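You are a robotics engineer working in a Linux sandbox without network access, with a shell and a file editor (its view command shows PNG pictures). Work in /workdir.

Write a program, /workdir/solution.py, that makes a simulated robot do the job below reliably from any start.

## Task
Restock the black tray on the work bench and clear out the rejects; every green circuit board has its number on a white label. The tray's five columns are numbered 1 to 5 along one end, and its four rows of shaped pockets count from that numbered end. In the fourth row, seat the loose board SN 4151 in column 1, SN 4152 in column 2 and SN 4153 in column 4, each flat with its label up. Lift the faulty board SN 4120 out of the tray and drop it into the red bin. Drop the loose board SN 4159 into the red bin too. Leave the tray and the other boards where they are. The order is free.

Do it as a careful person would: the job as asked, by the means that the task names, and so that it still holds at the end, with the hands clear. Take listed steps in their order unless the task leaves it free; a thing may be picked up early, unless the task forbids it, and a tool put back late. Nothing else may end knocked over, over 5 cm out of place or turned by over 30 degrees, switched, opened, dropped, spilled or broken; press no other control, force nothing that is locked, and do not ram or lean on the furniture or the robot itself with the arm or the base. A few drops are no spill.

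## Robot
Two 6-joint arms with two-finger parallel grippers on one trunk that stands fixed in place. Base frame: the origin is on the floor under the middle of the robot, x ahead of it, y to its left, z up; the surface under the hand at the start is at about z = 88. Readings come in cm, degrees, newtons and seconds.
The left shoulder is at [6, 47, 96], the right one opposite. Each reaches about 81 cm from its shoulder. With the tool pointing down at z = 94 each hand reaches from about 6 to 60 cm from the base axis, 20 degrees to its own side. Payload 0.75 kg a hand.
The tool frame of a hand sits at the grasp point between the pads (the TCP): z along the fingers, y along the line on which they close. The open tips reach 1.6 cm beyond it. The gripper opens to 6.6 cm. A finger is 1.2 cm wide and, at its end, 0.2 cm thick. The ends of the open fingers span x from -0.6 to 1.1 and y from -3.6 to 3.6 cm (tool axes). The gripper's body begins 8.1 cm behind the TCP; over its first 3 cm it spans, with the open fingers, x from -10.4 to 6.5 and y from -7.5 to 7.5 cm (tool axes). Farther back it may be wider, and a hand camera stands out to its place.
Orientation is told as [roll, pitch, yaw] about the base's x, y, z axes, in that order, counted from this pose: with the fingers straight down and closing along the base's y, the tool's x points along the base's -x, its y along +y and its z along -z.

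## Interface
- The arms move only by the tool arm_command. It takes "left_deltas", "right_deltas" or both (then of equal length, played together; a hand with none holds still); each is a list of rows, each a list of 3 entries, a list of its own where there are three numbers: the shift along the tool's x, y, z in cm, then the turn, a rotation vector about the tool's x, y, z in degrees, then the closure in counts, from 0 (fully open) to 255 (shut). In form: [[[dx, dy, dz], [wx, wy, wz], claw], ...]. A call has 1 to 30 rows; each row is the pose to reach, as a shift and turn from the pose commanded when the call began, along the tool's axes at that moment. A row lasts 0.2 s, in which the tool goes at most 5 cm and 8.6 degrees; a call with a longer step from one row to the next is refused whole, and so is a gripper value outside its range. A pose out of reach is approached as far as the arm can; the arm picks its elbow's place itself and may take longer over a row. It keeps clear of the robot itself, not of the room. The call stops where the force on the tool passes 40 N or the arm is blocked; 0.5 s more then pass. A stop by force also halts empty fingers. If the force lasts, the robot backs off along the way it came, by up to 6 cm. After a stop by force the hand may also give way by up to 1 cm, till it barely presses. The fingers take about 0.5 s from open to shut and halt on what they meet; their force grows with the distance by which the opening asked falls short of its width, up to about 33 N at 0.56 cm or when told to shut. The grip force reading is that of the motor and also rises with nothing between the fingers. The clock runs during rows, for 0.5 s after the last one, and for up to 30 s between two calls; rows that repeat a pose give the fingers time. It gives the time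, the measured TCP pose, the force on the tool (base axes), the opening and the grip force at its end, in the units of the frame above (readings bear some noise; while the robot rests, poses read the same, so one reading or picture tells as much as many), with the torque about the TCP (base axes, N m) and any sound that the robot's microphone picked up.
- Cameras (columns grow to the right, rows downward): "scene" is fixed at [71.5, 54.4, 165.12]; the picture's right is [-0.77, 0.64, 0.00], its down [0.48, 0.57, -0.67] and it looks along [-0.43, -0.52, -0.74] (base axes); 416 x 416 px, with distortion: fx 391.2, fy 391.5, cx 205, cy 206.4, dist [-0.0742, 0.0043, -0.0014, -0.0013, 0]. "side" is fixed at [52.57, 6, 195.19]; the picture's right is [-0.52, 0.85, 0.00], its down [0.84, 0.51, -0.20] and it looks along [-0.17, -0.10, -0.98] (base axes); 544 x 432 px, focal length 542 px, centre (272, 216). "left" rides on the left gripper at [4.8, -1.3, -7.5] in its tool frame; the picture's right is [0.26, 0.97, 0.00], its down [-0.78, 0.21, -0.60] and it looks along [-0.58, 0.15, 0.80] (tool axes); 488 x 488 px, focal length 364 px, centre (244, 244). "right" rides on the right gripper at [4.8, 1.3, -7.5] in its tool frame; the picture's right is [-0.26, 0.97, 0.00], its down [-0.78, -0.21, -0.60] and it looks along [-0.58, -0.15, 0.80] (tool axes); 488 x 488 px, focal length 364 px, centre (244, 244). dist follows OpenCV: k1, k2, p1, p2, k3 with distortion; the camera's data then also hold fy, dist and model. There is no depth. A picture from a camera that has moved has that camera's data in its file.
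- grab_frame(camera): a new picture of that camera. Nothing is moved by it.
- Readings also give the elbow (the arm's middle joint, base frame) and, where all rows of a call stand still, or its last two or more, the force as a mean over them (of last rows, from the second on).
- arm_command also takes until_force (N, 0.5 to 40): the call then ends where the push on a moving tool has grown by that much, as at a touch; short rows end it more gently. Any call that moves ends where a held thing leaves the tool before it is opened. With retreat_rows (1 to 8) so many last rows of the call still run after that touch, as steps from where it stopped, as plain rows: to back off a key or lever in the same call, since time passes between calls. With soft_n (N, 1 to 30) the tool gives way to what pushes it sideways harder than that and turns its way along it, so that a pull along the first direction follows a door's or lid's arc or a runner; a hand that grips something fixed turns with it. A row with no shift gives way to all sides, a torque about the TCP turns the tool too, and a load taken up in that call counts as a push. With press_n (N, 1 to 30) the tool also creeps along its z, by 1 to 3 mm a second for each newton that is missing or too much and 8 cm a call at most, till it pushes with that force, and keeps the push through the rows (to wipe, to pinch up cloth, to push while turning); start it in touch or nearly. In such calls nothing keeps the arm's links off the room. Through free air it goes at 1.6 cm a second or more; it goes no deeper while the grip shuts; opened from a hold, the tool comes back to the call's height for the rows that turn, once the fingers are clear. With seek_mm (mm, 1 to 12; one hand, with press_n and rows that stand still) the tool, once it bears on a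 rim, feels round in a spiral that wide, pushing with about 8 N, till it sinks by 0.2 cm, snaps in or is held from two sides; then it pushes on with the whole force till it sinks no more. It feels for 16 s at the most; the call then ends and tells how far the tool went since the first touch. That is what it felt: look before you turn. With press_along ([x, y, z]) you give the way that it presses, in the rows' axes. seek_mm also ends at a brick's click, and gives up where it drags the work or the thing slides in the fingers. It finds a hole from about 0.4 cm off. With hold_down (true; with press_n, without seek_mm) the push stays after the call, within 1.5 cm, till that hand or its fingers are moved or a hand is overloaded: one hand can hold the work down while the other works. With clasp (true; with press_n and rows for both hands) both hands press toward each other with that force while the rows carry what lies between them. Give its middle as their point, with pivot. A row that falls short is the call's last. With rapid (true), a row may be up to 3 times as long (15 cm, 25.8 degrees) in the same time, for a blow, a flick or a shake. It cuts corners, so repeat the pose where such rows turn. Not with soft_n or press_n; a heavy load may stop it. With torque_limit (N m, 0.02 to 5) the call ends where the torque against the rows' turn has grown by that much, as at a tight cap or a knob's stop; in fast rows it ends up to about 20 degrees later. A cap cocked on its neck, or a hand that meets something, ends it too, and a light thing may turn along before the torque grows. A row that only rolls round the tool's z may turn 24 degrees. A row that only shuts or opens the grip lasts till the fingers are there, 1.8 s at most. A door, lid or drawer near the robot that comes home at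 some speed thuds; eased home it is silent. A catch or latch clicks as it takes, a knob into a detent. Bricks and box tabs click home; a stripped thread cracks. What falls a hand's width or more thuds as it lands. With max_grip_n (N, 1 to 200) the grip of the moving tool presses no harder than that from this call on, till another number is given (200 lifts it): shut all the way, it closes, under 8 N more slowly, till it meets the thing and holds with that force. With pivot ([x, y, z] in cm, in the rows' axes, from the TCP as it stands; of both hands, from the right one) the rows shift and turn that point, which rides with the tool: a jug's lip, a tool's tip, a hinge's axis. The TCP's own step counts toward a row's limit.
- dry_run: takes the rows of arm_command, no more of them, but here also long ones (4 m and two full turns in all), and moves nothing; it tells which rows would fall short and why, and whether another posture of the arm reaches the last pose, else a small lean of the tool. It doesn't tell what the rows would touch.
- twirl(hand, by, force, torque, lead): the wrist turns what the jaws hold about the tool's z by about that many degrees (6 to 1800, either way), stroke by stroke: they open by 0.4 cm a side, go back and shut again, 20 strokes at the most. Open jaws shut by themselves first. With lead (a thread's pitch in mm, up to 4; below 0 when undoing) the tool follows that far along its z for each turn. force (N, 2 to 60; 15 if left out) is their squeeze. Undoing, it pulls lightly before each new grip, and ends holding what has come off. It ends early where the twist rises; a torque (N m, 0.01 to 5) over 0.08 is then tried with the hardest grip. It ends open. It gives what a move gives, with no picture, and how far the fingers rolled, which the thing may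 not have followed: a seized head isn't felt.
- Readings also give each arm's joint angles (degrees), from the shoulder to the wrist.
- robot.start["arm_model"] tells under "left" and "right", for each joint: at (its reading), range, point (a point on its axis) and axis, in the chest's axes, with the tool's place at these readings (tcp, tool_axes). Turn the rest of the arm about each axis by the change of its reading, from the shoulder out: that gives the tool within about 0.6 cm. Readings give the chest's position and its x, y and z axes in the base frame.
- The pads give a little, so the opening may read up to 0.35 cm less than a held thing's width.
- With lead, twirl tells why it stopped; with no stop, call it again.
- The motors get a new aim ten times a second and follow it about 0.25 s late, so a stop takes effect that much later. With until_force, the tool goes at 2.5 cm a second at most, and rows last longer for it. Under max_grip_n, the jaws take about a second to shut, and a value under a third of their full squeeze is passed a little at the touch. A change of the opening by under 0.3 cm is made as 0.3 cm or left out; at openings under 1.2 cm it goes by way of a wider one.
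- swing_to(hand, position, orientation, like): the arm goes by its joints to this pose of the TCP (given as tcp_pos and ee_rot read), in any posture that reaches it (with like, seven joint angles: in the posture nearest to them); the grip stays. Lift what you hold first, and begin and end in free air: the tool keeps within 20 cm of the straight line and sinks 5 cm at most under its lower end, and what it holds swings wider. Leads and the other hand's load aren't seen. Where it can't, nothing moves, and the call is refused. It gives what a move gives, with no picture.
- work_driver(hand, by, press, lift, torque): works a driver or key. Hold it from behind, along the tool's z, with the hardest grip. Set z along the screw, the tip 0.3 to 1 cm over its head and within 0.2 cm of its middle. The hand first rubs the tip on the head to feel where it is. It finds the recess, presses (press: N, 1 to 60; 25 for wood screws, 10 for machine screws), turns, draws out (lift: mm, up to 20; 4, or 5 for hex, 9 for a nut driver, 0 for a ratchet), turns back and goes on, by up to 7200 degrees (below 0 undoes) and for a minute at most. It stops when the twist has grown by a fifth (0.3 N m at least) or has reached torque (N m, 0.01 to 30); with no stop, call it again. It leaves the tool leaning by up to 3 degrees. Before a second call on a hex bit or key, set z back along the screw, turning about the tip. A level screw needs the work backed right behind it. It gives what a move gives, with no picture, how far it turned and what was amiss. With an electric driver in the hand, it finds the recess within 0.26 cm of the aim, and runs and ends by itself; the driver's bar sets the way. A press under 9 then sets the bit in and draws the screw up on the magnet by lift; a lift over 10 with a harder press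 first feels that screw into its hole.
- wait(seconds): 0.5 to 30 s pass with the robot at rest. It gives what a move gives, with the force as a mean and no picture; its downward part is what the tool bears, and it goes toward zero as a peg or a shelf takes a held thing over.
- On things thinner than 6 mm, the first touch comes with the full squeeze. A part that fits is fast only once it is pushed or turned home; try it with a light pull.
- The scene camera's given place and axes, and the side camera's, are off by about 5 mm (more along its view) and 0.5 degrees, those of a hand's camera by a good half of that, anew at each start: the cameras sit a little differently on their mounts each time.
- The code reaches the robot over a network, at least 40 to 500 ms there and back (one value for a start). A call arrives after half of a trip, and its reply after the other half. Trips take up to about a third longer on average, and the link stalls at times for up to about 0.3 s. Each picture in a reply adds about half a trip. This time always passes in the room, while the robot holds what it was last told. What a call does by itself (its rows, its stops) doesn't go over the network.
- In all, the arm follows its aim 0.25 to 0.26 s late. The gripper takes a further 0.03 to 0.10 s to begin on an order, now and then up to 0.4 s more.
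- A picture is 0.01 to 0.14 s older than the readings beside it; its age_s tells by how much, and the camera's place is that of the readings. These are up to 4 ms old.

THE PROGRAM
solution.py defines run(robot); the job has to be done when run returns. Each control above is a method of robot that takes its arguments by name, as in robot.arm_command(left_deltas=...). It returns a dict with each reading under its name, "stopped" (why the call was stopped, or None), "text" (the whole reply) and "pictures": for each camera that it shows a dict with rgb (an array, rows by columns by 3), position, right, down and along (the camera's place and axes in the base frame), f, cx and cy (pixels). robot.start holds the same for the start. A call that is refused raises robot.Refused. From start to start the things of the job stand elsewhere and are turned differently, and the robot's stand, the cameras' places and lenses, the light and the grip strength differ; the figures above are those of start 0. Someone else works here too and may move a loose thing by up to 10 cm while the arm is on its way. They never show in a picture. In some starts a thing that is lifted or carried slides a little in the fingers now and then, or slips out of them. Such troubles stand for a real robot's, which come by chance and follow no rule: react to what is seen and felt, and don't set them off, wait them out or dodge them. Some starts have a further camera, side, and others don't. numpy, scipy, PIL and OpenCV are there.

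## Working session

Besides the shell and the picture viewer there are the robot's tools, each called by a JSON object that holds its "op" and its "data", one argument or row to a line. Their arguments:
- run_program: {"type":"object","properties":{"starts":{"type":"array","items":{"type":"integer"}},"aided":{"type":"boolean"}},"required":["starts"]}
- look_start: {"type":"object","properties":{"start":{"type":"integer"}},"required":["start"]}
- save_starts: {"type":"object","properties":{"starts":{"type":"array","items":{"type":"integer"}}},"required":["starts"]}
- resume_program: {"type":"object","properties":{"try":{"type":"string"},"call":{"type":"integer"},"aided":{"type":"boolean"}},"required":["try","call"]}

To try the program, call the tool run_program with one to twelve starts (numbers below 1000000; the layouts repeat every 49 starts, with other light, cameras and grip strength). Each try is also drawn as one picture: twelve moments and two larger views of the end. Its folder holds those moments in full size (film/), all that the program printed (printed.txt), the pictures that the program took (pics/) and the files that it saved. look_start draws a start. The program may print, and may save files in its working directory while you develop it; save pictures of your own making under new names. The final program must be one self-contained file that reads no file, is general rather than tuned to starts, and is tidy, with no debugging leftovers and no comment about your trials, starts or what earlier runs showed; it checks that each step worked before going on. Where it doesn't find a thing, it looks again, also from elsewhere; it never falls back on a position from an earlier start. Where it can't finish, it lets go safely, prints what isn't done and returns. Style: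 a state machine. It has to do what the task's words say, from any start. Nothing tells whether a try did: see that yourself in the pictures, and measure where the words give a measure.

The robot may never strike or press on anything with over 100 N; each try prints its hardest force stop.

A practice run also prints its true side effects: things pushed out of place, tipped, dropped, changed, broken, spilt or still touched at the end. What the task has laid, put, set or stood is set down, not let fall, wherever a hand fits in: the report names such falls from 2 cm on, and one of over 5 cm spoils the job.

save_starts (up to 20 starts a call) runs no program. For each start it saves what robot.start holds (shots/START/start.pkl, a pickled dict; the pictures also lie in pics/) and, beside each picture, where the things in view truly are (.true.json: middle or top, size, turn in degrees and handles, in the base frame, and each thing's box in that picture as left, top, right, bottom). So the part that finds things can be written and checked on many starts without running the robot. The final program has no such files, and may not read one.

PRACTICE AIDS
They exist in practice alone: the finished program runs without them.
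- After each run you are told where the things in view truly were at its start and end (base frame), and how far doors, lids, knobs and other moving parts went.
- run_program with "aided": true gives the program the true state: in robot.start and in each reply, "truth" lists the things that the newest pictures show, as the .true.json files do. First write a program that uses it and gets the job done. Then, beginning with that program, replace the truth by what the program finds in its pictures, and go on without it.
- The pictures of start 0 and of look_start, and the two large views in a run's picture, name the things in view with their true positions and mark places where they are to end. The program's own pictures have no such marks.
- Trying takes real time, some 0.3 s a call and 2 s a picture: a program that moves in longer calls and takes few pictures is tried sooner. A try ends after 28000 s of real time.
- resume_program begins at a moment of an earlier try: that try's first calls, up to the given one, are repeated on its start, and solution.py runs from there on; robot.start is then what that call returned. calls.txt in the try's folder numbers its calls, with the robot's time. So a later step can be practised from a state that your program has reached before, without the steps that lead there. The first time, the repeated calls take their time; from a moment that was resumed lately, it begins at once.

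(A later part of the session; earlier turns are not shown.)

```bash
cd /workdir && cat src/45_bin.py src/50_arm.py | cut -c1-170; cut -c1-170 src/28_label.py
```

```text
# ---------------------------------------------------------------- the bin
# Bin frame: origin in the middle of its foot, x along its long side.

BIN_SIZE, BIN_HEIGHT, BIN_WALL = (8.0, 5.75), 6.0, 0.6
BIN_BOX = box_corners(-BIN_SIZE[0], BIN_SIZE[0], -BIN_SIZE[1], BIN_SIZE[1], 0, BIN_HEIGHT)


def red_on_level(view, grid, z):
    """What a picture shows of a level plane, and which of that is red."""
    r, g, b = cv2.split(blur(view.rgb, 1))
    T = inv(view.camera) @ flat(0, 0, z, 0)
    seen = view.rectify(view.clear, T, grid, cv2.INTER_NEAREST) * (T[2, 0] * grid.x + T[2, 1] * grid.y + T[2, 3] > 3)
    return seen, seen * view.rectify((r - np.maximum(g, b) > 0.2 * (r + 30)).astype(np.uint8), T, grid, cv2.INTER_NEAREST)


def red_patch(views, z):
    """The middle of the largest red patch in these pictures, if it is large enough to be part of the bin."""
    x, y = views[-1].camera[:2, 3]
    grid = Grid(x - 45, x + 45, y - 45, y + 45, 2)
    red = np.max([red_on_level(view, grid, z)[1] for view in views], axis=0)
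    _, labels = cv2.connectedComponents(cv2.dilate(red, np.ones((7, 7), np.uint8)))
    patch = (labels == np.bincount(labels[red > 0], minlength=1).argmax()) & (red > 0)
    return (grid.x[patch].mean(), grid.y[patch].mean()) if patch.sum() > 30 * grid.per_cm ** 2 else None


def find_bin(views, bench, expected=None):
    """The pose (base frame) of the red bin and whether the pictures leave no doubt about it; None without a bin.

    An expected pose is kept if the pictures agree with it."""
    rim = bench + BIN_HEIGHT
    middle = red_patch(views, rim)
    if middle is None:
        return None
    grid = Grid(middle[0] - 17, middle[0] + 17, middle[1] - 17, middle[1] + 17, 4)
    layers = [(view.camera[:3, 3], *red_on_level(view, grid, rim)) for view in views]

    def mismatch(place):
        """The area that is red outside the bin's outline, or not red just inside it."""
        P = apply(flat(place[0], place[1], bench, place[2]), BIN_BOX)
        count = 0
        for eye, seen, red in layers:
            outline = np.zeros_like(red)
            fill_hull(outline, grid.pixels(eye + (P - eye) * (eye[2] - rim) / (eye[2] - P[:, 2:])), 1)
            border = outline - cv2.erode(outline, np.ones((13, 13), np.uint8))
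            count += cv2.countNonZero(red & (1 - outline) | border & (seen - red))
        return count / grid.per_cm ** 2

    steps = np.vstack([np.zeros(3), np.diag([1, 1, 8]), -np.diag([1, 1, 8])])

    def climb(place):
        for size in (1, 0.5, 0.25, 0.12):
            for _ in range(10):
                step = min(size * steps, key=lambda step: mismatch(place + step))
                place = place + step
                if not step.any():
                    break
        return place

    places = [climb(np.array([*middle, yaw])) for yaw in range(0, 180, 30)]
    best = min(places, key=mismatch)
    red_area = sum(red.sum() for _, _, red in layers) / grid.per_cm ** 2
    if expected is not None and mismatch((*expected[:2, 3], yaw_of(expected))) < min(mismatch(best) + 6, 0.15 * red_area):
        return expected, True
    rivals = [best + step for step in steps[1:]]
    rivals += [p for p in places if np.linalg.norm(p[:2] - best[:2]) > 1.2 or abs(wrap(2 * (p[2] - best[2]))) > 20]
    sure = mismatch(best) < 0.12 * red_area and min(map(mismatch, rivals)) > mismatch(best) + 4
    return flat(best[0], best[1], bench, best[2]), sure
# ---------------------------------------------------------------- an arm

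JOINTS = [0, 1, 3, 4, 5, 6]
SLACK = np.array([0.2, 0.9, 0.3, 0.2, 0.2, 0.2])           # how far friction makes a joint trail its command
JITTER = np.array([0.12, 0.25, 0.2, 0.15, 0.15, 0.15])     # how unevenly it follows a small step
ERROR_WEIGHTS = np.array([1, 1, 0.7, 2.5, 2.5, 4.5])       # per cm of shift and per radian of turn
REACH, FULL_REACH = 58.8, 60.0                             # from the shoulder to the wrist: as planned, and at most
CRUISE = BENCH + 9.5                                       # nothing that travels is lower than this
ROW_SHIFT, ROW_TURN = 2.2, 5.0


class Arm:
    """Moves one arm. Joint angles are as read; poses are true ones, with the joints' offsets allowed for."""

    def __init__(self, robot, name):
        self.robot, self.name, self.side = robot, name, 1 if name == 'left' else -1
        start, model = robot.start, robot.start['arm_model'][name]
        chest = pose(rotation_of(start['chest axes']), start['chest position'])
        axes = np.array(model['axis'])[JOINTS] @ chest[:3, :3].T
        self.axes = axes / np.linalg.norm(axes, axis=1, keepdims=True)
        self.points = apply(chest, np.array(model['point'])[JOINTS])
        self.zero = np.array(model['at'])[JOINTS]
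        self.zero_pose = chest @ pose(rotation_of(model['tool_axes']), model['tcp'])
        self.limits = np.array(model['range'])[JOINTS] + (4, -4)
        self.shoulder = self.points[1]
        self.offsets, self.slack = np.zeros(6), np.zeros(6)
        self.mount = MOUNTS[name]
        self.claw = round(255 * (1 - min(start[name + '_opening'] / FULL_OPENING, 1)))
        self.load = None        # pose of the held board in the tool frame
        self.read(start)

    def read(self, reply):
        """Takes in a reply; the finely read TCP makes up for the rounding of the joint angles."""
        joints = np.array(reply[self.name + '_joint angles'])[JOINTS]
        T, J = self.chain(joints)
        self.joints = joints + J[:3].T @ np.linalg.solve(J[:3] @ J[:3].T + 0.02 * np.eye(3),
                                                         reply[self.name + '_tcp_pos'] - T[:3, 3])
        self.opening = reply[self.name + '_opening']

    # -- kinematics

    def chain(self, angles):
        """The tool's pose, and its shift and turn (radians) for a degree of each joint."""
        T, axes, points = np.eye(4), np.zeros((6, 3)), np.zeros((6, 3))
        for k, (axis, point) in enumerate(zip(self.axes, self.points)):
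            axes[k], points[k] = T[:3, :3] @ axis, apply(T, point)
            R = turn(axis * (angles[k] - self.zero[k]))
            T = T @ pose(R, point - R @ point)
        T = T @ self.zero_pose
        return T, np.radians(np.c_[np.cross(axes, T[:3, 3] - points), axes].T)

    def tool_at(self, joints):
        return self.chain(joints + self.offsets)[0]

    @property
    def tool(self):
        return self.tool_at(self.joints)

    def solve(self, goal, joints=None):
        """Joint angles for a pose, nearest to the given ones if any; None where the joints can't get there."""
        fresh = joints is None
        if fresh:
            now, wanted = (apply(T, WRIST) - self.shoulder for T in (self.zero_pose, goal))
            swing = wrap(math.degrees(math.atan2(wanted[1], wanted[0]) - math.atan2(now[1], now[0])))
            joints = np.array([self.zero[0] + swing * self.axes[0, 2], 15, 70, 0, 95, 0])
            T, J = self.chain(joints)
            joints[5] = yaw_of(inv(T) @ goal) * np.sign(J[3:, 5] @ T[:3, 2])
        for _ in range(30):
            T, J = self.chain(joints + self.offsets)
            error = np.r_[goal[:3, 3] - T[:3, 3], np.radians(turn_vector(goal[:3, :3] @ T[:3, :3].T))]
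            step = np.linalg.lstsq(J, error, rcond=1e-6)[0]
            joints = joints + step / max(1, np.abs(step).max() / 15)
            if np.abs(step).max() < 0.02:
                joints = wrap(joints) if fresh else joints
                margin = 0 if fresh else 3.5
                return joints if np.all((joints > self.limits[:, 0] - margin) & (joints < self.limits[:, 1] + margin)) else None
        return None

    def solve_about(self, goal):
        """Like solve, but with a small turn about the fingers where the last joint is at its end."""
        solutions = (self.solve(goal @ flat(0, 0, 0, yaw)) for yaw in (0, 5, -5, 10, -10))
        return next((joints for joints in solutions if joints is not None), None)

    def stretch(self, T):
        return np.linalg.norm(apply(T, WRIST) - self.shoulder)

    def within_reach(self, T, reach=REACH):
        """The pose, leant about the TCP as far as needed to bring the wrist within reach."""
        for _ in range(25):
            excess = self.stretch(T) - reach
            if excess < 0.01:
                break
            axis = np.cross(T[:3, 2], apply(T, WRIST) - self.shoulder)
            T = pose(turn(axis / np.linalg.norm(axis) * min(2.8 * excess, 5)) @ T[:3, :3], T[:3, 3])
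        return T

    def aloft(self, T):
        """The pose, raised until the hand and its load are above everything on the bench."""
        points = hand_points(self.opening)
        if self.load is not None:
            points = np.vstack([points, apply(self.load, BOARD_BOX)])
        for _ in range(3):
            T = self.within_reach(T)
            T = raised(T, max(0, CRUISE - apply(T, points)[:, 2].min()))
        return self.within_reach(T)

    # -- motion

    def command(self, rows):
        try:
            reply = self.robot.arm_command(**{self.name + '_deltas': rows})
        except self.robot.Refused as refusal:
            raise Setback(f'the {self.name} arm refused a move: {refusal}')
        self.read(reply)
        if reply['stopped']:
            self.slack = np.zeros(6)
            raise Setback(f'the {self.name} arm was stopped: {reply["stopped"]}')

    def play(self, path):
        """One call through these joint angles, each joint commanded ahead by its slack."""
        origin = inv(self.chain(self.joints + self.slack)[0])
        poses, slack = [np.eye(4)], self.slack
        for before, joints in zip([self.joints, *path], path):
            slack = np.clip(slack + 15 * (joints - before), -SLACK, SLACK)
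            last, T = poses[-1], origin @ self.chain(joints + slack)[0]
            count = math.ceil(max(np.divide(gap(last, T), (4.5, 8))) + 1e-9)
            poses += [between(last, T, (k + 1) / count) for k in range(count)]
        self.command([[T[:3, 3].tolist(), turn_vector(T).tolist(), self.claw] for T in poses[1:] + poses[-1:] * 2])
        self.slack = path[-1] + slack - self.joints
        if gap(self.tool, self.tool_at(path[-1]))[0] > 2.5:
            raise Setback(f'the {self.name} arm fell short')
        self.slack = np.clip(self.slack, -SLACK, SLACK)

    def follow(self, path, pace=1.0):
        """Goes through these joint angles, easing in and out."""
        if any(joints is None for joints in path):
            raise Setback(f'the way is out of the {self.name} arm\'s reach')
        path = np.array([self.joints, *path])
        poses = [self.tool_at(joints) for joints in path]
        lengths = np.cumsum([0] + [max(np.divide(gap(A, B), (ROW_SHIFT, ROW_TURN))) / pace + 1e-6
                                   for A, B in zip(poses, poses[1:])])
        if lengths[-1] < 0.1:
            return
        parts = math.ceil(lengths[-1] / 15)
        for part in range(parts):
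            u = np.linspace(0, 1, math.ceil(1.5 * lengths[-1] / parts) + 2)[1:]
            at = (part + u * u * (3 - 2 * u)) * lengths[-1] / parts
            self.play(np.array([np.interp(at, lengths, column) for column in path.T]).T)

    def move(self, goal, pace=1.0):
        """Goes straight to a pose."""
        start, path = self.tool, [self.joints]
        count = math.ceil(max(np.divide(gap(start, goal), (1.5, 4))) + 1e-9)
        for k in range(count):
            if path[-1] is not None:
                path.append(self.solve(self.within_reach(between(start, goal, (k + 1) / count), FULL_REACH), path[-1]))
        self.follow(path[1:], pace)

    def rise(self):
        self.move(self.aloft(self.tool), 0.6)

    def travel(self, goal):
        """Goes straight up, across above everything on the bench, and to the pose above `goal`."""
        goal = self.aloft(goal)
        last = self.solve_about(goal)
        if last is None:
            raise Setback(f'the place is out of the {self.name} arm\'s reach')
        self.rise()
        start, path = self.tool[:3, 3], []
        for share in np.linspace(0, 1, 21)[1:]:
            joints = self.joints + share * (last - self.joints)
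            path.append(self.solve(self.aloft(pose(self.tool_at(joints)[:3, :3], start + share * (goal[:3, 3] - start))), joints))
        self.follow(path)

    def miss(self, goal, focus):
        """The weighted error from the goal at the point `focus` of the tool, and how each joint changes it."""
        T, J = self.chain(self.joints + self.offsets)
        J[:3] += np.cross(J[3:].T, T[:3, :3] @ focus).T
        error = np.r_[apply(goal, focus) - apply(T, focus), np.radians(turn_vector(goal[:3, :3] @ T[:3, :3].T))]
        return error * ERROR_WEIGHTS, J * ERROR_WEIGHTS[:, None]

    def nudge(self, goal, focus):
        """One small step toward the goal, with only those joints whose move gains more than its jitter costs."""
        error, J = self.miss(goal, focus)
        best, least = None, error @ error
        for chosen in map(np.array, itertools.product((False, True), repeat=6)):
            if chosen.any():
                step = np.zeros(6)
                step[chosen] = np.linalg.lstsq(J[:, chosen], error, rcond=None)[0]
                noise = chosen * (JITTER + 0.15 * np.abs(np.sign(step) * SLACK - self.slack))
                cost = np.sum((error - J @ step) ** 2) + np.sum((J * noise) ** 2)
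                if cost < least and np.abs(step).max() < 6:
                    best, least = step, cost
        if best is not None:
            rows = math.ceil(np.linalg.norm(error) / 0.25)
            self.play([self.joints + best * (k + 1) / rows for k in range(rows)])
        return best is not None

    def settle(self, goal, focus, tolerance):
        """Goes straight to a pose nearby and corrects what friction leaves."""
        goal = self.within_reach(goal, FULL_REACH)
        if np.linalg.norm(self.miss(goal, focus)[0]) > 1.3:
            self.move(goal, 0.5)
        for _ in range(6):
            if np.linalg.norm(self.miss(goal, focus)[0]) < tolerance or not self.nudge(goal, focus):
                break

    def set_opening(self, width):
        claw = round(255 * (1 - width / FULL_OPENING))
        if claw != self.claw:
            self.claw = claw
            self.command([[[0, 0, 0], [0, 0, 0], claw]] * 4)

# ---------------------------------------------------------------- the label

SIX = [(9.2, 11.4), (8, 13.1), (6.1, 13.5), (3.3, 12.2), (2, 7), (2.9, 2), (5.9, 0.6), (8.6, 1.7), (9.6, 4.6), (8.6, 7.3),
       (6.1, 8.3), (3.4, 7.4), (2.1, 5.3)]
DIGIT_STROKES = [      # in a cell 11.4 wide; the digits are 14.1 high
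    [(5.7, 0.6), (2.8, 2), (1.7, 7), (2.8, 12.1), (5.7, 13.5), (8.6, 12.1), (9.7, 7), (8.6, 2), (5.7, 0.6)],
    [(2.3, 10.9), (6.05, 13.5), (6.05, 0.7), (2.2, 0.7), (9.8, 0.7)],
    [(2.1, 10.6), (3.2, 12.7), (5.7, 13.5), (8.2, 12.7), (9.2, 10.3), (8.2, 7.7), (3.5, 3.6), (1.9, 0.7), (9.7, 0.7)],
    [(2, 10.8), (3.1, 12.8), (5.7, 13.5), (8.2, 12.7), (9.2, 10.5), (8, 8.2), (4.9, 7.2), (8.4, 6.3), (9.6, 3.9), (8.4, 1.4),
     (5.7, 0.6), (2.9, 1.4), (1.7, 3.3)],
    [(7.9, 0.6), (7.9, 13.5), (1.2, 3.9), (10.2, 3.9)],
    [(9, 13.3), (2.9, 13.3), (2.3, 7), (4, 8.1), (6, 8.4), (8.6, 7.3), (9.6, 4.6), (8.5, 1.7), (5.6, 0.6), (3, 1.2), (1.8, 2.8)],
    SIX,
    [(1.7, 13.3), (9.6, 13.3), (6.3, 7.5), (4.9, 3.4), (4.6, 0.6)],
    [(5.7, 7.3), (3.1, 8.3), (2.2, 10.6), (3.2, 12.8), (5.7, 13.5), (8.2, 12.8), (9.2, 10.6), (8.3, 8.3), (5.7, 7.3), (2.8, 6.3),
     (1.8, 3.9), (2.8, 1.4), (5.7, 0.6), (8.6, 1.4), (9.6, 3.9), (8.6, 6.3), (5.7, 7.3)],
    [(11.4 - x, 14.1 - y) for x, y in SIX]]
LABEL_GRID = Grid(3.25, 3.925, 0.5, 2.025, 40)
DIGIT_PITCH = 13       # samples of that grid


def digit_pictures(sigma):
    pictures = []
    for stroke in DIGIT_STROKES:
        paper = np.full((170, 194), 255, np.uint8)
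        cv2.polylines(paper, [np.int32([(40 + 10 * x, 156 - 10 * y) for x, y in stroke])], False, 0, 16)
        small = cv2.resize(paper.astype(np.float32), (22, 19), interpolation=cv2.INTER_AREA)
        pictures.append(blur(small, sigma)[:, 5:17].copy())
    return pictures


DIGITS = [digit_pictures(sigma) for sigma in (0.9, 1.3, 1.8)]


def read_label(view, T):
    """Evidence for the ten digits in each of the four places of a label; T is the board's pose (camera frame)."""
    worth = min((28 - np.linalg.norm(apply(T, (3.6, 1.2, 0))) * 364 / view.K[0, 0]) / 8, 1.5)
    if worth <= 0 or view.rectify(view.clear, T, LABEL_GRID, cv2.INTER_NEAREST).min() == 0:
        return np.zeros((4, 10))
    label = view.rectify(view.rgb, T, LABEL_GRID, cv2.INTER_CUBIC).mean(axis=2)
    readings = []
    for digits in DIGITS:
        match = np.stack([cv2.matchTemplate(label, digit, cv2.TM_CCOEFF_NORMED) for digit in digits])
        shifts = match.shape[2] - 3 * DIGIT_PITCH
        places = np.stack([match[:, :, k * DIGIT_PITCH:k * DIGIT_PITCH + shifts] for k in range(4)])
        total = places.max(axis=1).mean(axis=0)
        row, shift = np.unravel_index(total.argmax(), total.shape)
        readings.append(places[:, :, row, max(shift - 1, 0):shift + 2].max(axis=2))
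    scores = max(readings, key=lambda reading: reading.max(axis=1).mean())
    return -np.log(1.02 - scores) * worth * (scores.max(axis=1).min() > 0.68)


def number_from(evidence):
    """The number that the evidence shows, or None while a digit is in doubt."""
    second, best = np.sort(evidence, axis=1)[:, -2:].T
    return int(evidence.argmax(axis=1) @ [1000, 100, 10, 1]) if (best - second).min() > 0.4 else None
```

```bash
cd /workdir && cat src/60_scene.py; cat dev/debug.py dev/show.py
```

```text
# ---------------------------------------------------------------- what is known about the bench

class Fix(namedtuple('Fix', 'arm joints seen')):
    """A pose as a hand's camera saw it. In the base frame it follows the arm's latest calibration."""

    @property
    def camera(self):
        return self.arm.tool_at(self.joints) @ self.arm.mount

    @property
    def pose(self):
        return self.camera @ self.seen


class Board:
    def __init__(self):
        self.fix, self.evidence, self.visits = None, np.zeros((4, 10)), 0

    @property
    def pose(self):
        return self.fix.pose

    @property
    def number(self):
        return number_from(self.evidence)

    def note(self, arm, view, T):
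        self.fix = Fix(arm, arm.joints, T)
        self.evidence += read_label(view, T)


class Scene:
    """Takes the pictures and keeps track of the tray, the bin and the boards."""

    def __init__(self, robot, arms):
        self.robot, self.arms, self.finder = robot, arms, BoardFinder()
        self.bench, self.boards = BENCH, []
        self.bin, self.bin_sure = None, False
        self.tray_fix = self.tray_covariance = None
        self.tray_seen = False                              # in the latest picture
        self.tray_fixes, self.bench_fixes = [], []          # what the calibration rests on
        self.open_views = {arm: [] for arm in arms}         # kept until the camera's place on the hand is known

    @property
    def tray(self):
        return self.tray_fix.pose

    def look(self, arm):
        """A new picture of this hand's camera. It updates the held board and the tray."""
        view = View(self.robot.grab_frame(camera=arm.name)['pictures'][arm.name])
        if arm in self.open_views and arm.opening > FULL_OPENING - 0.08:
            self.open_views[arm] = self.open_views[arm][-9:] + [view]
            mount = fit_mount(self.open_views[arm], arm.mount)
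            if mount is not None:
                arm.mount = mount
                del self.open_views[arm]
        view.camera = arm.tool @ arm.mount
        hide_fingers(view, arm.mount, arm.opening)
        if arm.load is not None:
            self.follow_load(arm, view)
        self.tray_seen = self.tray_fix is not None and self.follow_tray(arm, view)
        return view

    def follow_load(self, arm, view):
        expected = inv(arm.mount) @ arm.load
        sighting = self.finder.refine(view, expected)
        if sighting is None or sighting.match < 0.8:
            sighting = self.finder.measure(view, expected)
        if sighting is None or arm.opening < 0.8 or box_distance(apply(inv(arm.mount @ sighting.pose), [TIP]), *CONNECTOR) > 0.5:
            raise Setback('the board is not in the fingers as it should be')
        arm.load = arm.mount @ sighting.pose
        outline = np.vstack([np.c_[BOARD_OUTLINE, np.full(6, z)] for z in (0, -BOARD_THICKNESS)])
        hidden = np.zeros_like(view.clear)
        for points in [outline[[0, 1, 4, 5, 6, 7, 10, 11]], outline[[1, 2, 3, 4, 7, 8, 9, 10]]] + [box_corners(*part) for part in TALL_PARTS]:
            fill_hull(hidden, view.pixels(apply(sighting.pose, points)), 1)
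        view.clear[cv2.dilate(hidden, np.ones((9, 9), np.uint8)) > 0] = 0

    def follow_tray(self, arm, view):
        """Refines the tray's pose from the pocket rims in view; tells whether that worked."""
        T = inv(view.camera) @ self.tray
        eye = inv(T)[:3, 3]
        shift, angle = gap(self.tray_fix.camera, view.camera) if self.tray_fix.arm is arm else (100, 100)
        doubt = min(0.01 + 0.008 * shift + 0.003 * angle, 0.6)
        covariance = self.tray_covariance + spread(eye * (1, 1, 0), doubt, 1.5 * doubt)
        for reaches, extra in (((4, 3), 0), ((9, 5, 3), 0.2), ((18, 10, 5, 3), 0.6)):
            if extra or doubt < 0.06:
                fitted, looked, found, posterior = fit_pockets(view, T, POCKETS, reaches, covariance + spread(eye * (1, 1, 0), extra, extra))
                if looked.sum() < 12:
                    break
                if found.sum() > max(0.65 * looked.sum(), 10 + 100 * extra):
                    self.tray_fix, self.tray_covariance = Fix(arm, arm.joints, fitted), posterior
                    return True
        return False

    def search(self, view):
        return self.finder.search(view, (self.bench + BOARD_THICKNESS, self.bench + INSERT_HEIGHT - 0.5))

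    def search_tray(self, arm, view, sightings):
        """Finds the tray without any expectation of where it is."""
        T = find_tray(view, sightings)
        if T is not None:
            self.tray_fix, self.tray_covariance = Fix(arm, arm.joints, T), spread(inv(T)[:3, 3] * (1, 1, 0), 0.3, 0.5)
            self.tray_seen = self.follow_tray(arm, view)

    def spot_bin(self, views):
        """Updates the bin; tells whether these pictures show it beyond doubt."""
        found = find_bin(views, self.bench, self.bin if self.bin_sure else None)
        if found:
            self.bin, self.bin_sure = found
        return bool(found) and self.bin_sure

    def scan(self, arm, view):
        """Takes in all that a picture shows."""
        sightings = self.search(view)
        if not self.tray_seen:
            self.search_tray(arm, view, sightings)
        if not self.bin_sure:
            self.spot_bin([view])
        for sighting in sightings:
            if np.linalg.norm(sighting.pose[:3, 3]) < 48:
                T = view.camera @ sighting.pose
                board = next((b for b in self.boards if np.all(np.less(gap(b.pose, T), (3, 25)))), None)
                if board is None:
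                    board = Board()
                    self.boards.append(board)
                board.note(arm, view, sighting.pose)

    def watch(self, arm, view, board):
        """Measures a board where it is expected; tells whether it is there."""
        expected = inv(view.camera) @ board.pose
        sightings = [self.finder.refine(view, expected)]
        if sightings[0] is None or sightings[0].match < 0.8:
            sightings.append(self.finder.measure(view, expected))
        best = max(filter(None, sightings), key=lambda s: s.match, default=None)
        if best is None or best.match < 0.65 or gap(best.pose, expected)[0] > 3:
            return False
        board.note(arm, view, best.pose)
        return True

    def calibrate(self):
        """Finds the joints' offsets that make all sightings agree on one tray and on a level bench."""
        anchor = self.tray_fixes[-1].pose

        def residuals(x):
            self.arms[0].offsets, self.arms[1].offsets, self.bench = x[:6], x[6:12], BENCH + x[12]
            tray = anchor @ twist(x[13:])
            errors = [x[:12] / 2.5, [x[12] / 0.4, (tray[2, 3] - self.bench - INSERT_HEIGHT) / 0.15], tray[2, :2] / 0.006]
            for fix in self.tray_fixes:
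                T, point = fix.pose, inv(fix.seen)[:3, 3] * (1, 1, 0)
                errors += [(apply(T, point) - apply(tray, point)) / 0.15, turn_vector(inv(tray) @ T) / 0.25]
            for fix in self.bench_fixes:
                T = fix.pose
                errors += [[(T[2, 3] - self.bench - BOARD_THICKNESS) / 0.25], T[2, :2] / 0.015]
            return np.concatenate(errors)
        start = np.r_[self.arms[0].offsets, self.arms[1].offsets, self.bench - BENCH, np.zeros(6)]
        return residuals(least_squares(residuals, start, loss='soft_l1', f_scale=2, x_scale='jac', max_nfev=20, ftol=1e-4).x)

    # -- where things are

    def pocket_of(self, board, leeway=1.5):
        """The pocket in or on which this board lies, or None."""
        at = apply(inv(self.tray), board.pose[:3, 3])
        return next((p for p in POCKETS if np.linalg.norm((at - pocket_middle(*p))[:2]) < leeway), None)

    def seated(self, board, pocket):
        """Whether the board lies flat on the supports of this pocket."""
        corners = apply(inv(self.tray @ seat(*pocket)) @ board.pose, np.c_[BOARD_OUTLINE, np.zeros(6)])
        return np.abs(corners[:, :2] - BOARD_OUTLINE).max() < 0.8 and np.abs(corners[:, 2]).max() < 0.45

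    def in_bin(self, board):
        return self.bin is not None and np.all(np.abs(apply(inv(self.bin), board.pose[:3, 3])[:2]) < BIN_SIZE)

    def clearance(self, points):
        """The least distance of these points from the walls of the tray and of the bin."""
        rims = [(self.tray, TRAY_OUTER, TRAY_INNER, TRAY_RIM)]
        if self.bin is not None:
            rims.append((self.bin, BIN_SIZE, np.subtract(BIN_SIZE, BIN_WALL), BIN_HEIGHT))
        least = np.inf
        for T, (x, y), (inner_x, inner_y), top in rims:
            local = apply(inv(T), points)
            local[:, :2] = np.abs(local[:, :2])
            least = min(least, box_distance(local, inner_x, x, -y, y, -50, top), box_distance(local, -x, x, inner_y, y, -50, top))
        return least


# ================= development only =================
import pickle, time, sys, traceback
np.set_printoptions(precision=2, suppress=True, linewidth=220)
_LOG = open('log.txt', 'w'); _REC = []; _ST = {'truth': None, 'state': '', 't': 0, 'n': 0, 'calls': 0}
def log(*a):
    print('%4d %6.1f' % (_ST['calls'], _ST['t']), *a, file=_LOG, flush=True)
class _Spy:
    def __init__(s, r): s.r = r; s.start = r.start; s.Refused = r.Refused
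    def __getattr__(s, name):
        def call(**kw):
            rep = getattr(s.r, name)(**kw)
            _ST['calls'] += 1
            _ST['t'] = rep.get('time_s', _ST['t'])
            if name == 'grab_frame':
                _ST['truth'] = rep.get('truth'); _ST['pic'] = rep['pictures'][kw['camera']]
            if rep.get('stopped'): log('STOPPED', rep['stopped'])
            _ST['rep'] = rep
            return rep
        return call
def _fmt(T): return '%s rpy%s' % (T[:3, 3], Rotation.from_matrix(T[:3, :3]).as_euler('xyz', degrees=True).round(1))
_look = Scene.look
def _look2(self, arm):
    err = None; view = None; before = self.tray if self.tray_fix else None; load0 = arm.load
    try:
        view = _look(self, arm)
    except Setback as e:
        err = e
    _ST['n'] += 1
    cv2.imwrite('p%03d.png' % _ST['n'], _ST['pic']['rgb'][..., ::-1])
    _REC.append(dict(n=_ST['n'], state=_ST['state'], arm=arm.name, joints=arm.joints, offsets=arm.offsets, tool=arm.tool, mount=arm.mount, opening=arm.opening, load=arm.load, load0=load0,
                     tray0=before, tray=self.tray if self.tray_fix else None, tray_seen=self.tray_seen, bin=self.bin, bench=self.bench, boards=[(b.pose, b.number) for b in self.boards],
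                     pic={k: v for k, v in _ST['pic'].items() if k != 'rgb'}, truth=_ST['truth'], calls=_ST['calls']))
    s = '  p%d %s tcp%s op%.2f' % (_ST['n'], arm.name[0], arm.tool[:3, 3], arm.opening)
    if self.tray_seen and before is not None:
        pt = apply(inv(before), arm.tool[:3, 3]) * (1, 1, 0); d = inv(before) @ self.tray
        L = spread(-pt, 1, 0) ; M = np.c_[np.eye(3), -np.cross(np.eye(3), pt)]
        s += ' tray d%s %.2f sd%s' % (apply(d, pt) - pt, gap(before, self.tray)[1], np.sqrt(np.diag(M @ self.tray_covariance @ M.T)))
    if arm.load is not None and not err:
        I = inv(arm.load); s += ' tip@board%s r%s' % (apply(I, TIP) - GRIP_POINT, turn_vector(inv(grip_pose(0)) @ I).round(1))
    log(s, err or '')
    if err: raise err
    return view
Scene.look = _look2
_watch = Scene.watch
def _watch2(self, arm, view, board):
    b = board.pose; ok = _watch(self, arm, view, board); I = inv(board.pose) @ arm.tool
    log('    watch', ok, board.number, _fmt(board.pose), 'd%.2f' % gap(b, board.pose)[0], 'tip', apply(I, TIP) - GRIP_POINT, turn_vector(inv(grip_pose(0)) @ I).round(1))
    return ok
Scene.watch = _watch2
_scan = Scene.scan
def _scan2(self, arm, view):
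    _scan(self, arm, view)
    log('    scan', [(tuple(b.pose[:3, 3].round(1).tolist()), round(yaw_of(b.pose)), b.number) for b in self.boards if not self.pocket_of(b)], [self.pocket_of(b) for b in self.boards if self.pocket_of(b)])
Scene.scan = _scan2
_spot = Scene.spot_bin
def _spot2(self, view):
    r = _spot(self, view)
    if self.bin is not None: log('    bin', r, self.bin_sure, self.bin[:2, 3], round(yaw_of(self.bin)))
    return r
Scene.spot_bin = _spot2
_cal = Scene.calibrate
def _cal2(self):
    r = _cal(self)
    if len(self.tray_fixes) in (5, 10): log('    cal', self.arms[0].offsets, self.arms[1].offsets, '%.2f' % self.bench, 'rms %.2f' % np.sqrt(np.mean(r[16:] ** 2)), _fmt(self.tray), [a.mount[:3, 3] - MOUNTS[a.name][:3, 3] for a in self.arms])
Scene.calibrate = _cal2
_steer = Job.steer
def _steer2(self, target, height):
    e = _steer(self, target, height)
    log('    steer h%.2f' % height, 'mean', e[[0, 1, 2]].mean(0), 'max', np.abs(e).max(0))
    return e
Job.steer = _steer2
_play = Arm.play
def _play2(self, path):
    q0, s0 = self.joints, self.slack
    _play(self, path)
    if VERBOSE: log('      play n%d' % len(path), path[-1] - q0, 'err', self.joints - path[-1], 's0', s0, 'xyz', self.tool[:3, 3] - self.tool_at(path[-1])[:3, 3])
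Arm.play = _play2
VERBOSE = True
def _wrap_state(name):
    f = getattr(Job, name)
    def g(self):
        _ST['state'] = name; log(name.upper(), self.order.number if self.order else '')
        try:
            return f(self)
        except Setback as e:
            log('SETBACK', name, e); raise
    g.__name__ = name
    setattr(Job, name, g)
for _n in 'make_room locate_tray calibrate search inspect approach take lift carry_to_pocket insert release carry_to_bin drop recover put_back review finish find_bin turn_over lay_aside'.split():
    if hasattr(Job, _n): _wrap_state(_n)
def run(robot):
    t = time.time()
    try:
        Job(_Spy(robot)).run()
    finally:
        pickle.dump(_REC, open('rec.pkl', 'wb'))
        print('pics', _ST['n'], 'calls', _ST['calls'], 'sim %.0f' % _ST['t'], 'real %.0f' % (time.time() - t))
import sys
sys.path.insert(0,'/workdir/dev')
from core import *
def rec(run): 
    d=glob.glob('/workdir/runs/%s'%run)[0]; return d,{r['n']:r for r in pickle.load(open(d+'/rec.pkl','rb'))}
def getview(d,r,hide=True):
    v=View({**r['pic'],'rgb':cv2.imread(d+'/p%03d.png'%r['n'])[...,::-1]}); v.camera=r['tool']@r['mount']
    if hide: hide_fingers(v,r['mount'],r['opening'])
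    return v
def pic(d,r,ov=True):
    v=getview(d,r)
    if not ov: return v.rgb[...,::-1].astype(np.uint8).copy()
    C=inv(v.camera)
    im=overlay(v,tray=None if r['tray'] is None else C@r['tray'])
    if r['load'] is not None: draw(im,v,inv(r['mount'])@r['load'],BOARD_OUTLINE)
    if r['bin'] is not None:
        x,y=BIN_SIZE; P=[(-x,-y,6),(-x,y,6),(x,y,6),(x,-y,6)]
        if apply(C@r['bin'],P)[:,2].min()>1: draw(im,v,C@r['bin'],P,(255,255,0))
    return im
if __name__=='__main__':
    d,R=rec(sys.argv[1]); ns=[int(a) for a in sys.argv[2:] if a.isdigit()]
    cv2.imwrite('/workdir/v/a.png',mont([pic(d,R[n],'raw' not in sys.argv) for n in ns],3 if len(ns)!=4 else 2,labels=['%d %s'%(n,R[n]['state']) for n in ns]))
```

```bash
cd /workdir && cat src/70_job.py
```

```text
# ---------------------------------------------------------------- grips

GRIP_POINT = np.array([-3.415, -0.95, 0.45])       # where the fingertips go, in the board's frame
WIDE_GRIP, NARROW_GRIP = 2.9, 2.3                 # openings on the bench and in a pocket


def grip_pose(lean, tip=0, skew=0):
    """The tool's pose in the frame of a board that it takes by the connector.

    The fingers lean along the connector and stay so in the grip; tip and skew vanish as they close."""
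    R = downward(lean, -90) @ turn((tip, 0, 0)) @ turn((0, 0, skew))
    return pose(R, GRIP_POINT - R @ TIP)


GRIPS = sorted((abs(lean) / 10 + abs(tip) / 3 + abs(skew) / 4, lean, tip, skew) for lean in range(-30, 31, 5)
               for tip in (-12, -8, -4, 0, 4, 8, 12) for skew in (-12, -8, -4, 0, 4, 8, 12))


def strain(scene, arm, tool, opening):
    """How awkward a pose of the tool is: 0 with room and reach to spare, infinite where it can't be taken."""
    points = apply(tool, hand_points(opening))
    room = scene.clearance(points)
    if room < 0.3 or arm.stretch(raised(tool, 2.5)) > REACH or arm.solve(tool) is None:
        return np.inf
    return 6 * max(0, 1.2 - room) ** 2 + max(0, scene.bench + 7 - points[:len(BODY), 2].min())


def plan_grip(scene, arm, board, opening, destination):
    """The best grip on a board at this pose that also suits its pose at the destination (if any); or None."""
    best, least, at_destination = None, np.inf, {}
    for cost, lean, tip, skew in GRIPS:
        if cost >= least:
            break
        if destination is not None and (lean, tip) not in at_destination:
            at_destination[lean, tip] = strain(scene, arm, destination @ grip_pose(lean, 0.45 * tip), NARROW_GRIP)
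        cost += at_destination.get((lean, tip), 0)
        if cost < least:
            cost += strain(scene, arm, board @ grip_pose(lean, tip, skew), opening)
        if cost < least:
            best, least = grip_pose(lean, tip, skew), cost
    return best


# ---------------------------------------------------------------- views

# Rays of a hand's camera that pass the fingers, and that also pass a held board.
ABOVE_FINGERS, BESIDE_LOAD = (0, -0.38, 1), (-0.3, -0.45, 1)


def viewpoint(arm, point, z, yaw, ray):
    """A pose of the tool whose camera, at the height z, has the point on this ray; or as near to that as can be."""
    for pitch in (20, 10, 0):
        R = downward(pitch, yaw)
        for _ in range(4):
            sight = R @ arm.mount[:3, :3] @ ray
            position = point + sight * (z - point[2]) / min(sight[2], -0.5) - R @ arm.mount[:3, 3]
            out = (position - arm.shoulder) * (1, 1, 0)
            position += out * (np.clip(np.linalg.norm(out), 22, 62) / np.linalg.norm(out) - 1)
            T = arm.aloft(pose(R, position))
            R = T[:3, :3]
        if arm.solve_about(T) is not None:
            break
    return T


# ---------------------------------------------------------------- the job

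class Order:
    def __init__(self, number, from_tray, destination):
        self.number, self.from_tray, self.destination = number, from_tray, destination
        self.done, self.tries = False, 0

    def __str__(self):
        if self.destination == BIN:
            return f'SN {self.number} into the bin'
        return f'SN {self.number} into row {self.destination[0]}, column {self.destination[1]}'


MAX_TRIES, MAX_SETBACKS = 7, 30
# Views of the tray that calibrate an arm: x and height in the tray's frame, pitch and yaw.
TRAY_VIEWS = [(-18, 14, 28, 0), (-18, 12, 15, -45), (-19, 10, 0, -90), (-14, 16, 22, -80), (-22, 20, 12, 15)]
# Places from which the bench is searched, in the tray's frame, on each arm's side.
LOOKOUTS = [(-16, 30), (-16, 43), (-4, 34), (-28, 34), (-20, 9), (-4, 9), (-4, 50), (-28, 52), (-36, 10)]


class Job:
    """The state machine: each state is a method that returns the next one."""

    def __init__(self, robot):
        self.arms = [Arm(robot, 'left'), Arm(robot, 'right')]
        self.scene = Scene(robot, self.arms)
        self.orders = [Order(*order) for order in ORDERS]
        self.arm = self.order = self.board = self.grip = self.origin = None
        self.lookouts, self.setbacks, self.reviews, self.calibrated = [], 0, 0, False

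    def run(self):
        state = self.make_room
        while state:
            try:
                state = state()
            except Setback as setback:
                print(f'Setback in {state.__name__}: {setback}')
                self.setbacks += 1
                state = self.recover if self.setbacks < MAX_SETBACKS + 5 else None
        undone = [str(order) for order in self.orders if not order.done]
        print('Not done: ' + '; '.join(undone) if undone else 'The job is done.')

    # -- helpers

    def park(self, arm):
        arm.travel(pose(downward(0, 0), (32, arm.side * 42, BENCH + 23)))

    def use(self, arm):
        """Makes this arm the working one; the other gets out of its way."""
        if self.arm not in (None, arm):
            self.park(self.arm)
        self.arm = arm

    def nearest_arms(self, point):
        return sorted(self.arms, key=lambda arm: np.linalg.norm(arm.shoulder - point))

    def look_from(self, arm, T):
        self.use(arm)
        arm.travel(T)
        return self.scene.look(arm)

    def plan_search(self, near=None):
        """Lines up the views of a search: first round a likely place, then over the whole bench."""
        self.lookouts = [] if near is None else [(near, yaw) for yaw in (0, -70, 70)]
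        self.lookouts += [(apply(self.scene.tray, (x, side * y, 0)), yaw)
                          for yaw in (0, -50) for x, y in LOOKOUTS for side in (1, -1)]

    def survey(self, point, yaw):
        """Looks down at this point from high up, with the nearer arm, and takes in all that is there."""
        arm = self.nearest_arms(point)[0]
        self.scene.scan(arm, self.look_from(arm, viewpoint(arm, point, self.scene.bench + 33, yaw, ABOVE_FINGERS)))

    def measure_bin(self, arm, yaw):
        """Looks at the bin from more and more sides until its pose is certain."""
        scene, views = self.scene, []
        for offset, height in ((0, 27), (90, 31), (-90, 31), (45, 35)):
            point = scene.bin[:3, 3] + (0, 0, BIN_HEIGHT)
            ray = ABOVE_FINGERS if arm.load is None else BESIDE_LOAD
            views.append(self.look_from(arm, viewpoint(arm, point, scene.bench + height, yaw + offset, ray)))
            if scene.spot_bin(views):
                return True
        return False

    def open_orders(self):
        return [order for order in self.orders if not order.done and order.tries < MAX_TRIES]

    def seat_of(self, order):
        return None if order.destination == BIN else self.scene.tray @ seat(*order.destination)

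    def opening_for(self, board):
        sunk = self.scene.pocket_of(board) and apply(inv(self.scene.tray) @ board.pose, GRIP_POINT)[2] < 0.1
        return NARROW_GRIP if sunk else WIDE_GRIP

    # -- states: getting ready

    def make_room(self):
        for arm in self.arms:
            arm.set_opening(FULL_OPENING)
            self.park(arm)
        return self.locate_tray

    def locate_tray(self):
        for x, y, yaw in itertools.product((32, 42), (10, -10, 25, -25), (0, -40)):
            arm = self.arms[y < 0]
            view = self.look_from(arm, pose(downward(10, yaw), (x, y, BENCH + 27)))
            self.scene.search_tray(arm, view, self.scene.search(view))
            if self.scene.tray_seen:
                return self.calibrate
        print('The tray was not found.')
        return self.finish

    def calibrate(self):
        scene = self.scene
        for arm in sorted(self.arms, key=lambda arm: arm is not self.arm):
            for x, height, pitch, yaw in TRAY_VIEWS:
                view = self.look_from(arm, pose(downward(pitch, yaw), apply(scene.tray, (x, 3 + 9 * arm.side, height))))
                if not scene.tray_seen:
                    scene.search_tray(arm, view, scene.search(view))
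                if scene.tray_seen:
                    scene.tray_fixes.append(scene.tray_fix)
                    scene.calibrate()
            if sum(fix.arm is arm for fix in scene.tray_fixes) < 3:
                raise Setback(f'the {arm.name} camera saw too little of the tray')
            scene.scan(arm, view)
            self.survey(apply(scene.tray, (-14, 33 * arm.side, 0)), 0)
        self.calibrated = True
        self.plan_search()
        return self.choose

    # -- states: finding the next board

    def choose(self):
        scene, orders = self.scene, self.open_orders()
        if not orders:
            return self.review
        candidates = []
        for board in scene.boards:
            order = next((order for order in orders if order.number == board.number), None)
            pocket = scene.pocket_of(board)
            if order:
                wanted = scene.bin_sure or order.destination != BIN
            elif pocket:
                wanted = board.number is None and any(order.from_tray or pocket == order.destination for order in orders)
            else:
                wanted = board.number is None and not scene.in_bin(board)
            if wanted and board.visits < 3:
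                away = np.linalg.norm(board.pose[:3, 3] - self.nearest_arms(board.pose[:3, 3])[0].shoulder)
                other = self.nearest_arms(board.pose[:3, 3])[0] is not self.arm
                candidates.append((100 * (pocket is not None) + 60 * other + away, board))
        if candidates:
            self.board = min(candidates, key=lambda candidate: candidate[0])[1]
            return self.inspect
        return self.search if self.lookouts else self.review

    def search(self):
        scene = self.scene
        if scene.bin is not None and not scene.bin_sure:
            if not self.measure_bin(self.nearest_arms(scene.bin[:3, 3])[0], 0):
                scene.bin = None
        else:
            self.survey(*self.lookouts.pop(0))
        return self.choose

    def inspect(self):
        """Reads the board's label from above."""
        scene, board = self.scene, self.board
        arm = self.nearest_arms(board.pose[:3, 3])[0]
        board.visits += 1
        yaw = yaw_of(board.pose) - 90 + (0, 30, -30)[board.visits - 1]
        view = self.look_from(arm, viewpoint(arm, board.pose[:3, 3], CRUISE + 10.3, yaw, ABOVE_FINGERS))
        if not scene.watch(arm, view, board):
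            scene.boards.remove(board)
            self.plan_search(board.pose[:3, 3])
            return self.search
        self.order = next((order for order in self.open_orders() if order.number == board.number), None)
        if self.order is None:
            return self.choose
        board.visits = 0
        self.order.from_tray = False
        if scene.in_bin(board) if self.order.destination == BIN else scene.seated(board, self.order.destination):
            self.order.done = True
            return self.choose
        return self.approach if scene.bin_sure or self.order.destination != BIN else self.choose

    # -- states: picking

    def approach(self):
        """Chooses the arm and the grip, and brings the fingers over the connector."""
        scene, board = self.scene, self.board
        self.order.tries += 1
        opening = self.opening_for(board)
        for arm in self.nearest_arms(board.pose[:3, 3]):
            self.grip = plan_grip(scene, arm, board.pose, opening, self.seat_of(self.order))
            if self.grip is not None:
                break
        else:
            raise Setback('no grip suits both the board and its destination')
        self.use(arm)
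        arm.set_opening(opening)
        planned = board.pose
        view = self.look_from(arm, planned @ self.grip)
        if not scene.watch(arm, view, board) or np.any(np.greater(gap(planned, board.pose), (1.2, 6))):
            raise Setback('the board is no longer where it was')
        return self.take

    def take(self):
        """Lowers the fingers round the connector, checking by eye at each stage, and closes them."""
        scene, arm, board = self.scene, self.arm, self.board
        planned = board.pose
        for height, tolerance in ((2.8, 0.5), (1.1, 0.16), (0, 0.2)):
            for attempt in range(5):
                arm.settle(raised(board.pose @ self.grip, height), TIP, tolerance / 2)
                if not scene.watch(arm, scene.look(arm), board) or np.any(np.greater(gap(planned, board.pose), (1.0, 8))):
                    raise Setback('the board has moved')
                miss = np.linalg.norm(arm.miss(arm.within_reach(raised(board.pose @ self.grip, height), FULL_REACH), TIP)[0])
                if miss < tolerance * (1 + 0.25 * attempt):
                    break
            else:
                raise Setback('the fingers do not get to the connector')
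        if board.number != self.order.number:
            raise Setback('the label reads differently from close by')
        self.origin = board.pose
        arm.set_opening(0)
        if not 1.1 < arm.opening < 2.0:
            raise Setback(f'the fingers closed to {arm.opening} cm')
        arm.load = inv(arm.tool) @ board.pose
        return self.lift

    def lift(self):
        arm = self.arm
        arm.move(raised(arm.tool, 2), 0.3)
        self.scene.look(arm)
        arm.rise()
        self.scene.look(arm)
        return self.carry_to_bin if self.order.destination == BIN else self.carry_to_pocket

    # -- states: seating

    def carry_to_pocket(self):
        scene, arm = self.scene, self.arm
        for height in (12, 16):
            target = self.seat_of(self.order)
            self.look_from(arm, viewpoint(arm, target[:3, 3], CRUISE + height, yaw_of(target) - 90, BESIDE_LOAD))
            if scene.tray_seen:
                arm.travel(self.seat_of(self.order) @ inv(arm.load))
                return self.insert
        raise Setback('the pocket is not in sight')

    def steer(self, target, height):
        """Moves the held board to this height over the pose target(), looks, and gives its corners' errors."""
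        arm = self.arm
        arm.settle(raised(target(), height) @ inv(arm.load), arm.load[:3, 3], 0.07 if height < 2 else 0.3)
        self.scene.look(arm)
        outline = np.c_[BOARD_OUTLINE, np.zeros(6)]
        return apply(inv(raised(target(), height)) @ arm.tool @ arm.load, outline) - outline

    def insert(self):
        """Lines the board up with the pocket's rim, then lowers it onto the supports."""
        for height, sideways, upright in ((3.2, 0.5, 0.6), (1.8, 0.1, 0.35), (0.7, 0.45, 0.4), (-0.05, 0.5, 0.3)):
            for attempt in range(6 if height > 1 else 2):
                errors = np.abs(self.steer(lambda: self.seat_of(self.order), height))
                if errors[:, :2].max() < sideways + 0.015 * attempt and errors[:, 2].max() < upright:
                    break
            else:
                raise Setback('the board does not go into the pocket')
        return self.release

    def let_go(self, opening):
        arm = self.arm
        self.board.fix = Fix(arm, arm.joints, inv(arm.mount) @ arm.load)
        arm.load = None
        arm.set_opening(opening)
        arm.move(raised(arm.tool, 2), 0.3)
        arm.rise()

    def release(self):
        scene, arm = self.scene, self.arm
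        self.let_go(NARROW_GRIP)
        if not scene.watch(arm, scene.look(arm), self.board) or not scene.seated(self.board, self.order.destination):
            raise Setback('the board is not seated')
        self.order.done = True
        return self.choose

    # -- states: discarding

    def place_in_bin(self):
        """The tool's pose that holds the board inside the bin."""
        scene, arm = self.scene, self.arm
        tools = [arm.within_reach(scene.bin @ flat(0, 0, 3.0, yaw) @ flat(0.7, 0, 0, 0) @ inv(arm.load)) for yaw in (0, 180)]
        options = [(joints, tool) for tool in tools if (joints := arm.solve(tool)) is not None]
        if not options:
            raise Setback('the bin is out of reach')
        return min(options, key=lambda option: abs(option[0][5] - arm.joints[5]))[1]

    def carry_to_bin(self):
        if not self.measure_bin(self.arm, yaw_of(self.place_in_bin()) + 180):
            raise Setback('the bin is not in sight')
        return self.drop

    def drop(self):
        scene, arm = self.scene, self.arm
        goal = self.place_in_bin()
        arm.travel(goal)
        arm.settle(goal, TIP, 0.4)
        self.let_go(WIDE_GRIP)
        view = scene.look(arm)
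        scene.boards.remove(self.board)
        self.order.done = True
        return self.choose

    # -- states: trouble and the end

    def recover(self):
        scene, arm = self.scene, self.arm
        if arm is None:
            return self.make_room if self.setbacks < 3 else None
        if arm.load is not None:
            try:
                scene.look(arm)
            except Setback:
                self.board.fix = Fix(arm, arm.joints, inv(arm.mount) @ arm.load)
                arm.load = None
        if arm.load is not None:
            self.order.tries += 1
            return self.lift if self.order.tries < MAX_TRIES else self.put_back
        if arm.claw == 255:
            arm.set_opening(NARROW_GRIP)
        arm.rise()
        if self.setbacks >= MAX_SETBACKS:
            return self.finish
        return self.choose if self.calibrated else self.locate_tray

    def put_back(self):
        arm = self.arm
        self.look_from(arm, self.origin @ inv(arm.load))
        for height in (1.8, 0):
            self.steer(lambda: self.origin, height)
        self.let_go(NARROW_GRIP)
        return self.choose

    def review(self):
        return self.finish

    def finish(self):
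        if self.arm:
            self.park(self.arm)
        return None


def run(robot):
    Job(robot).run()
```

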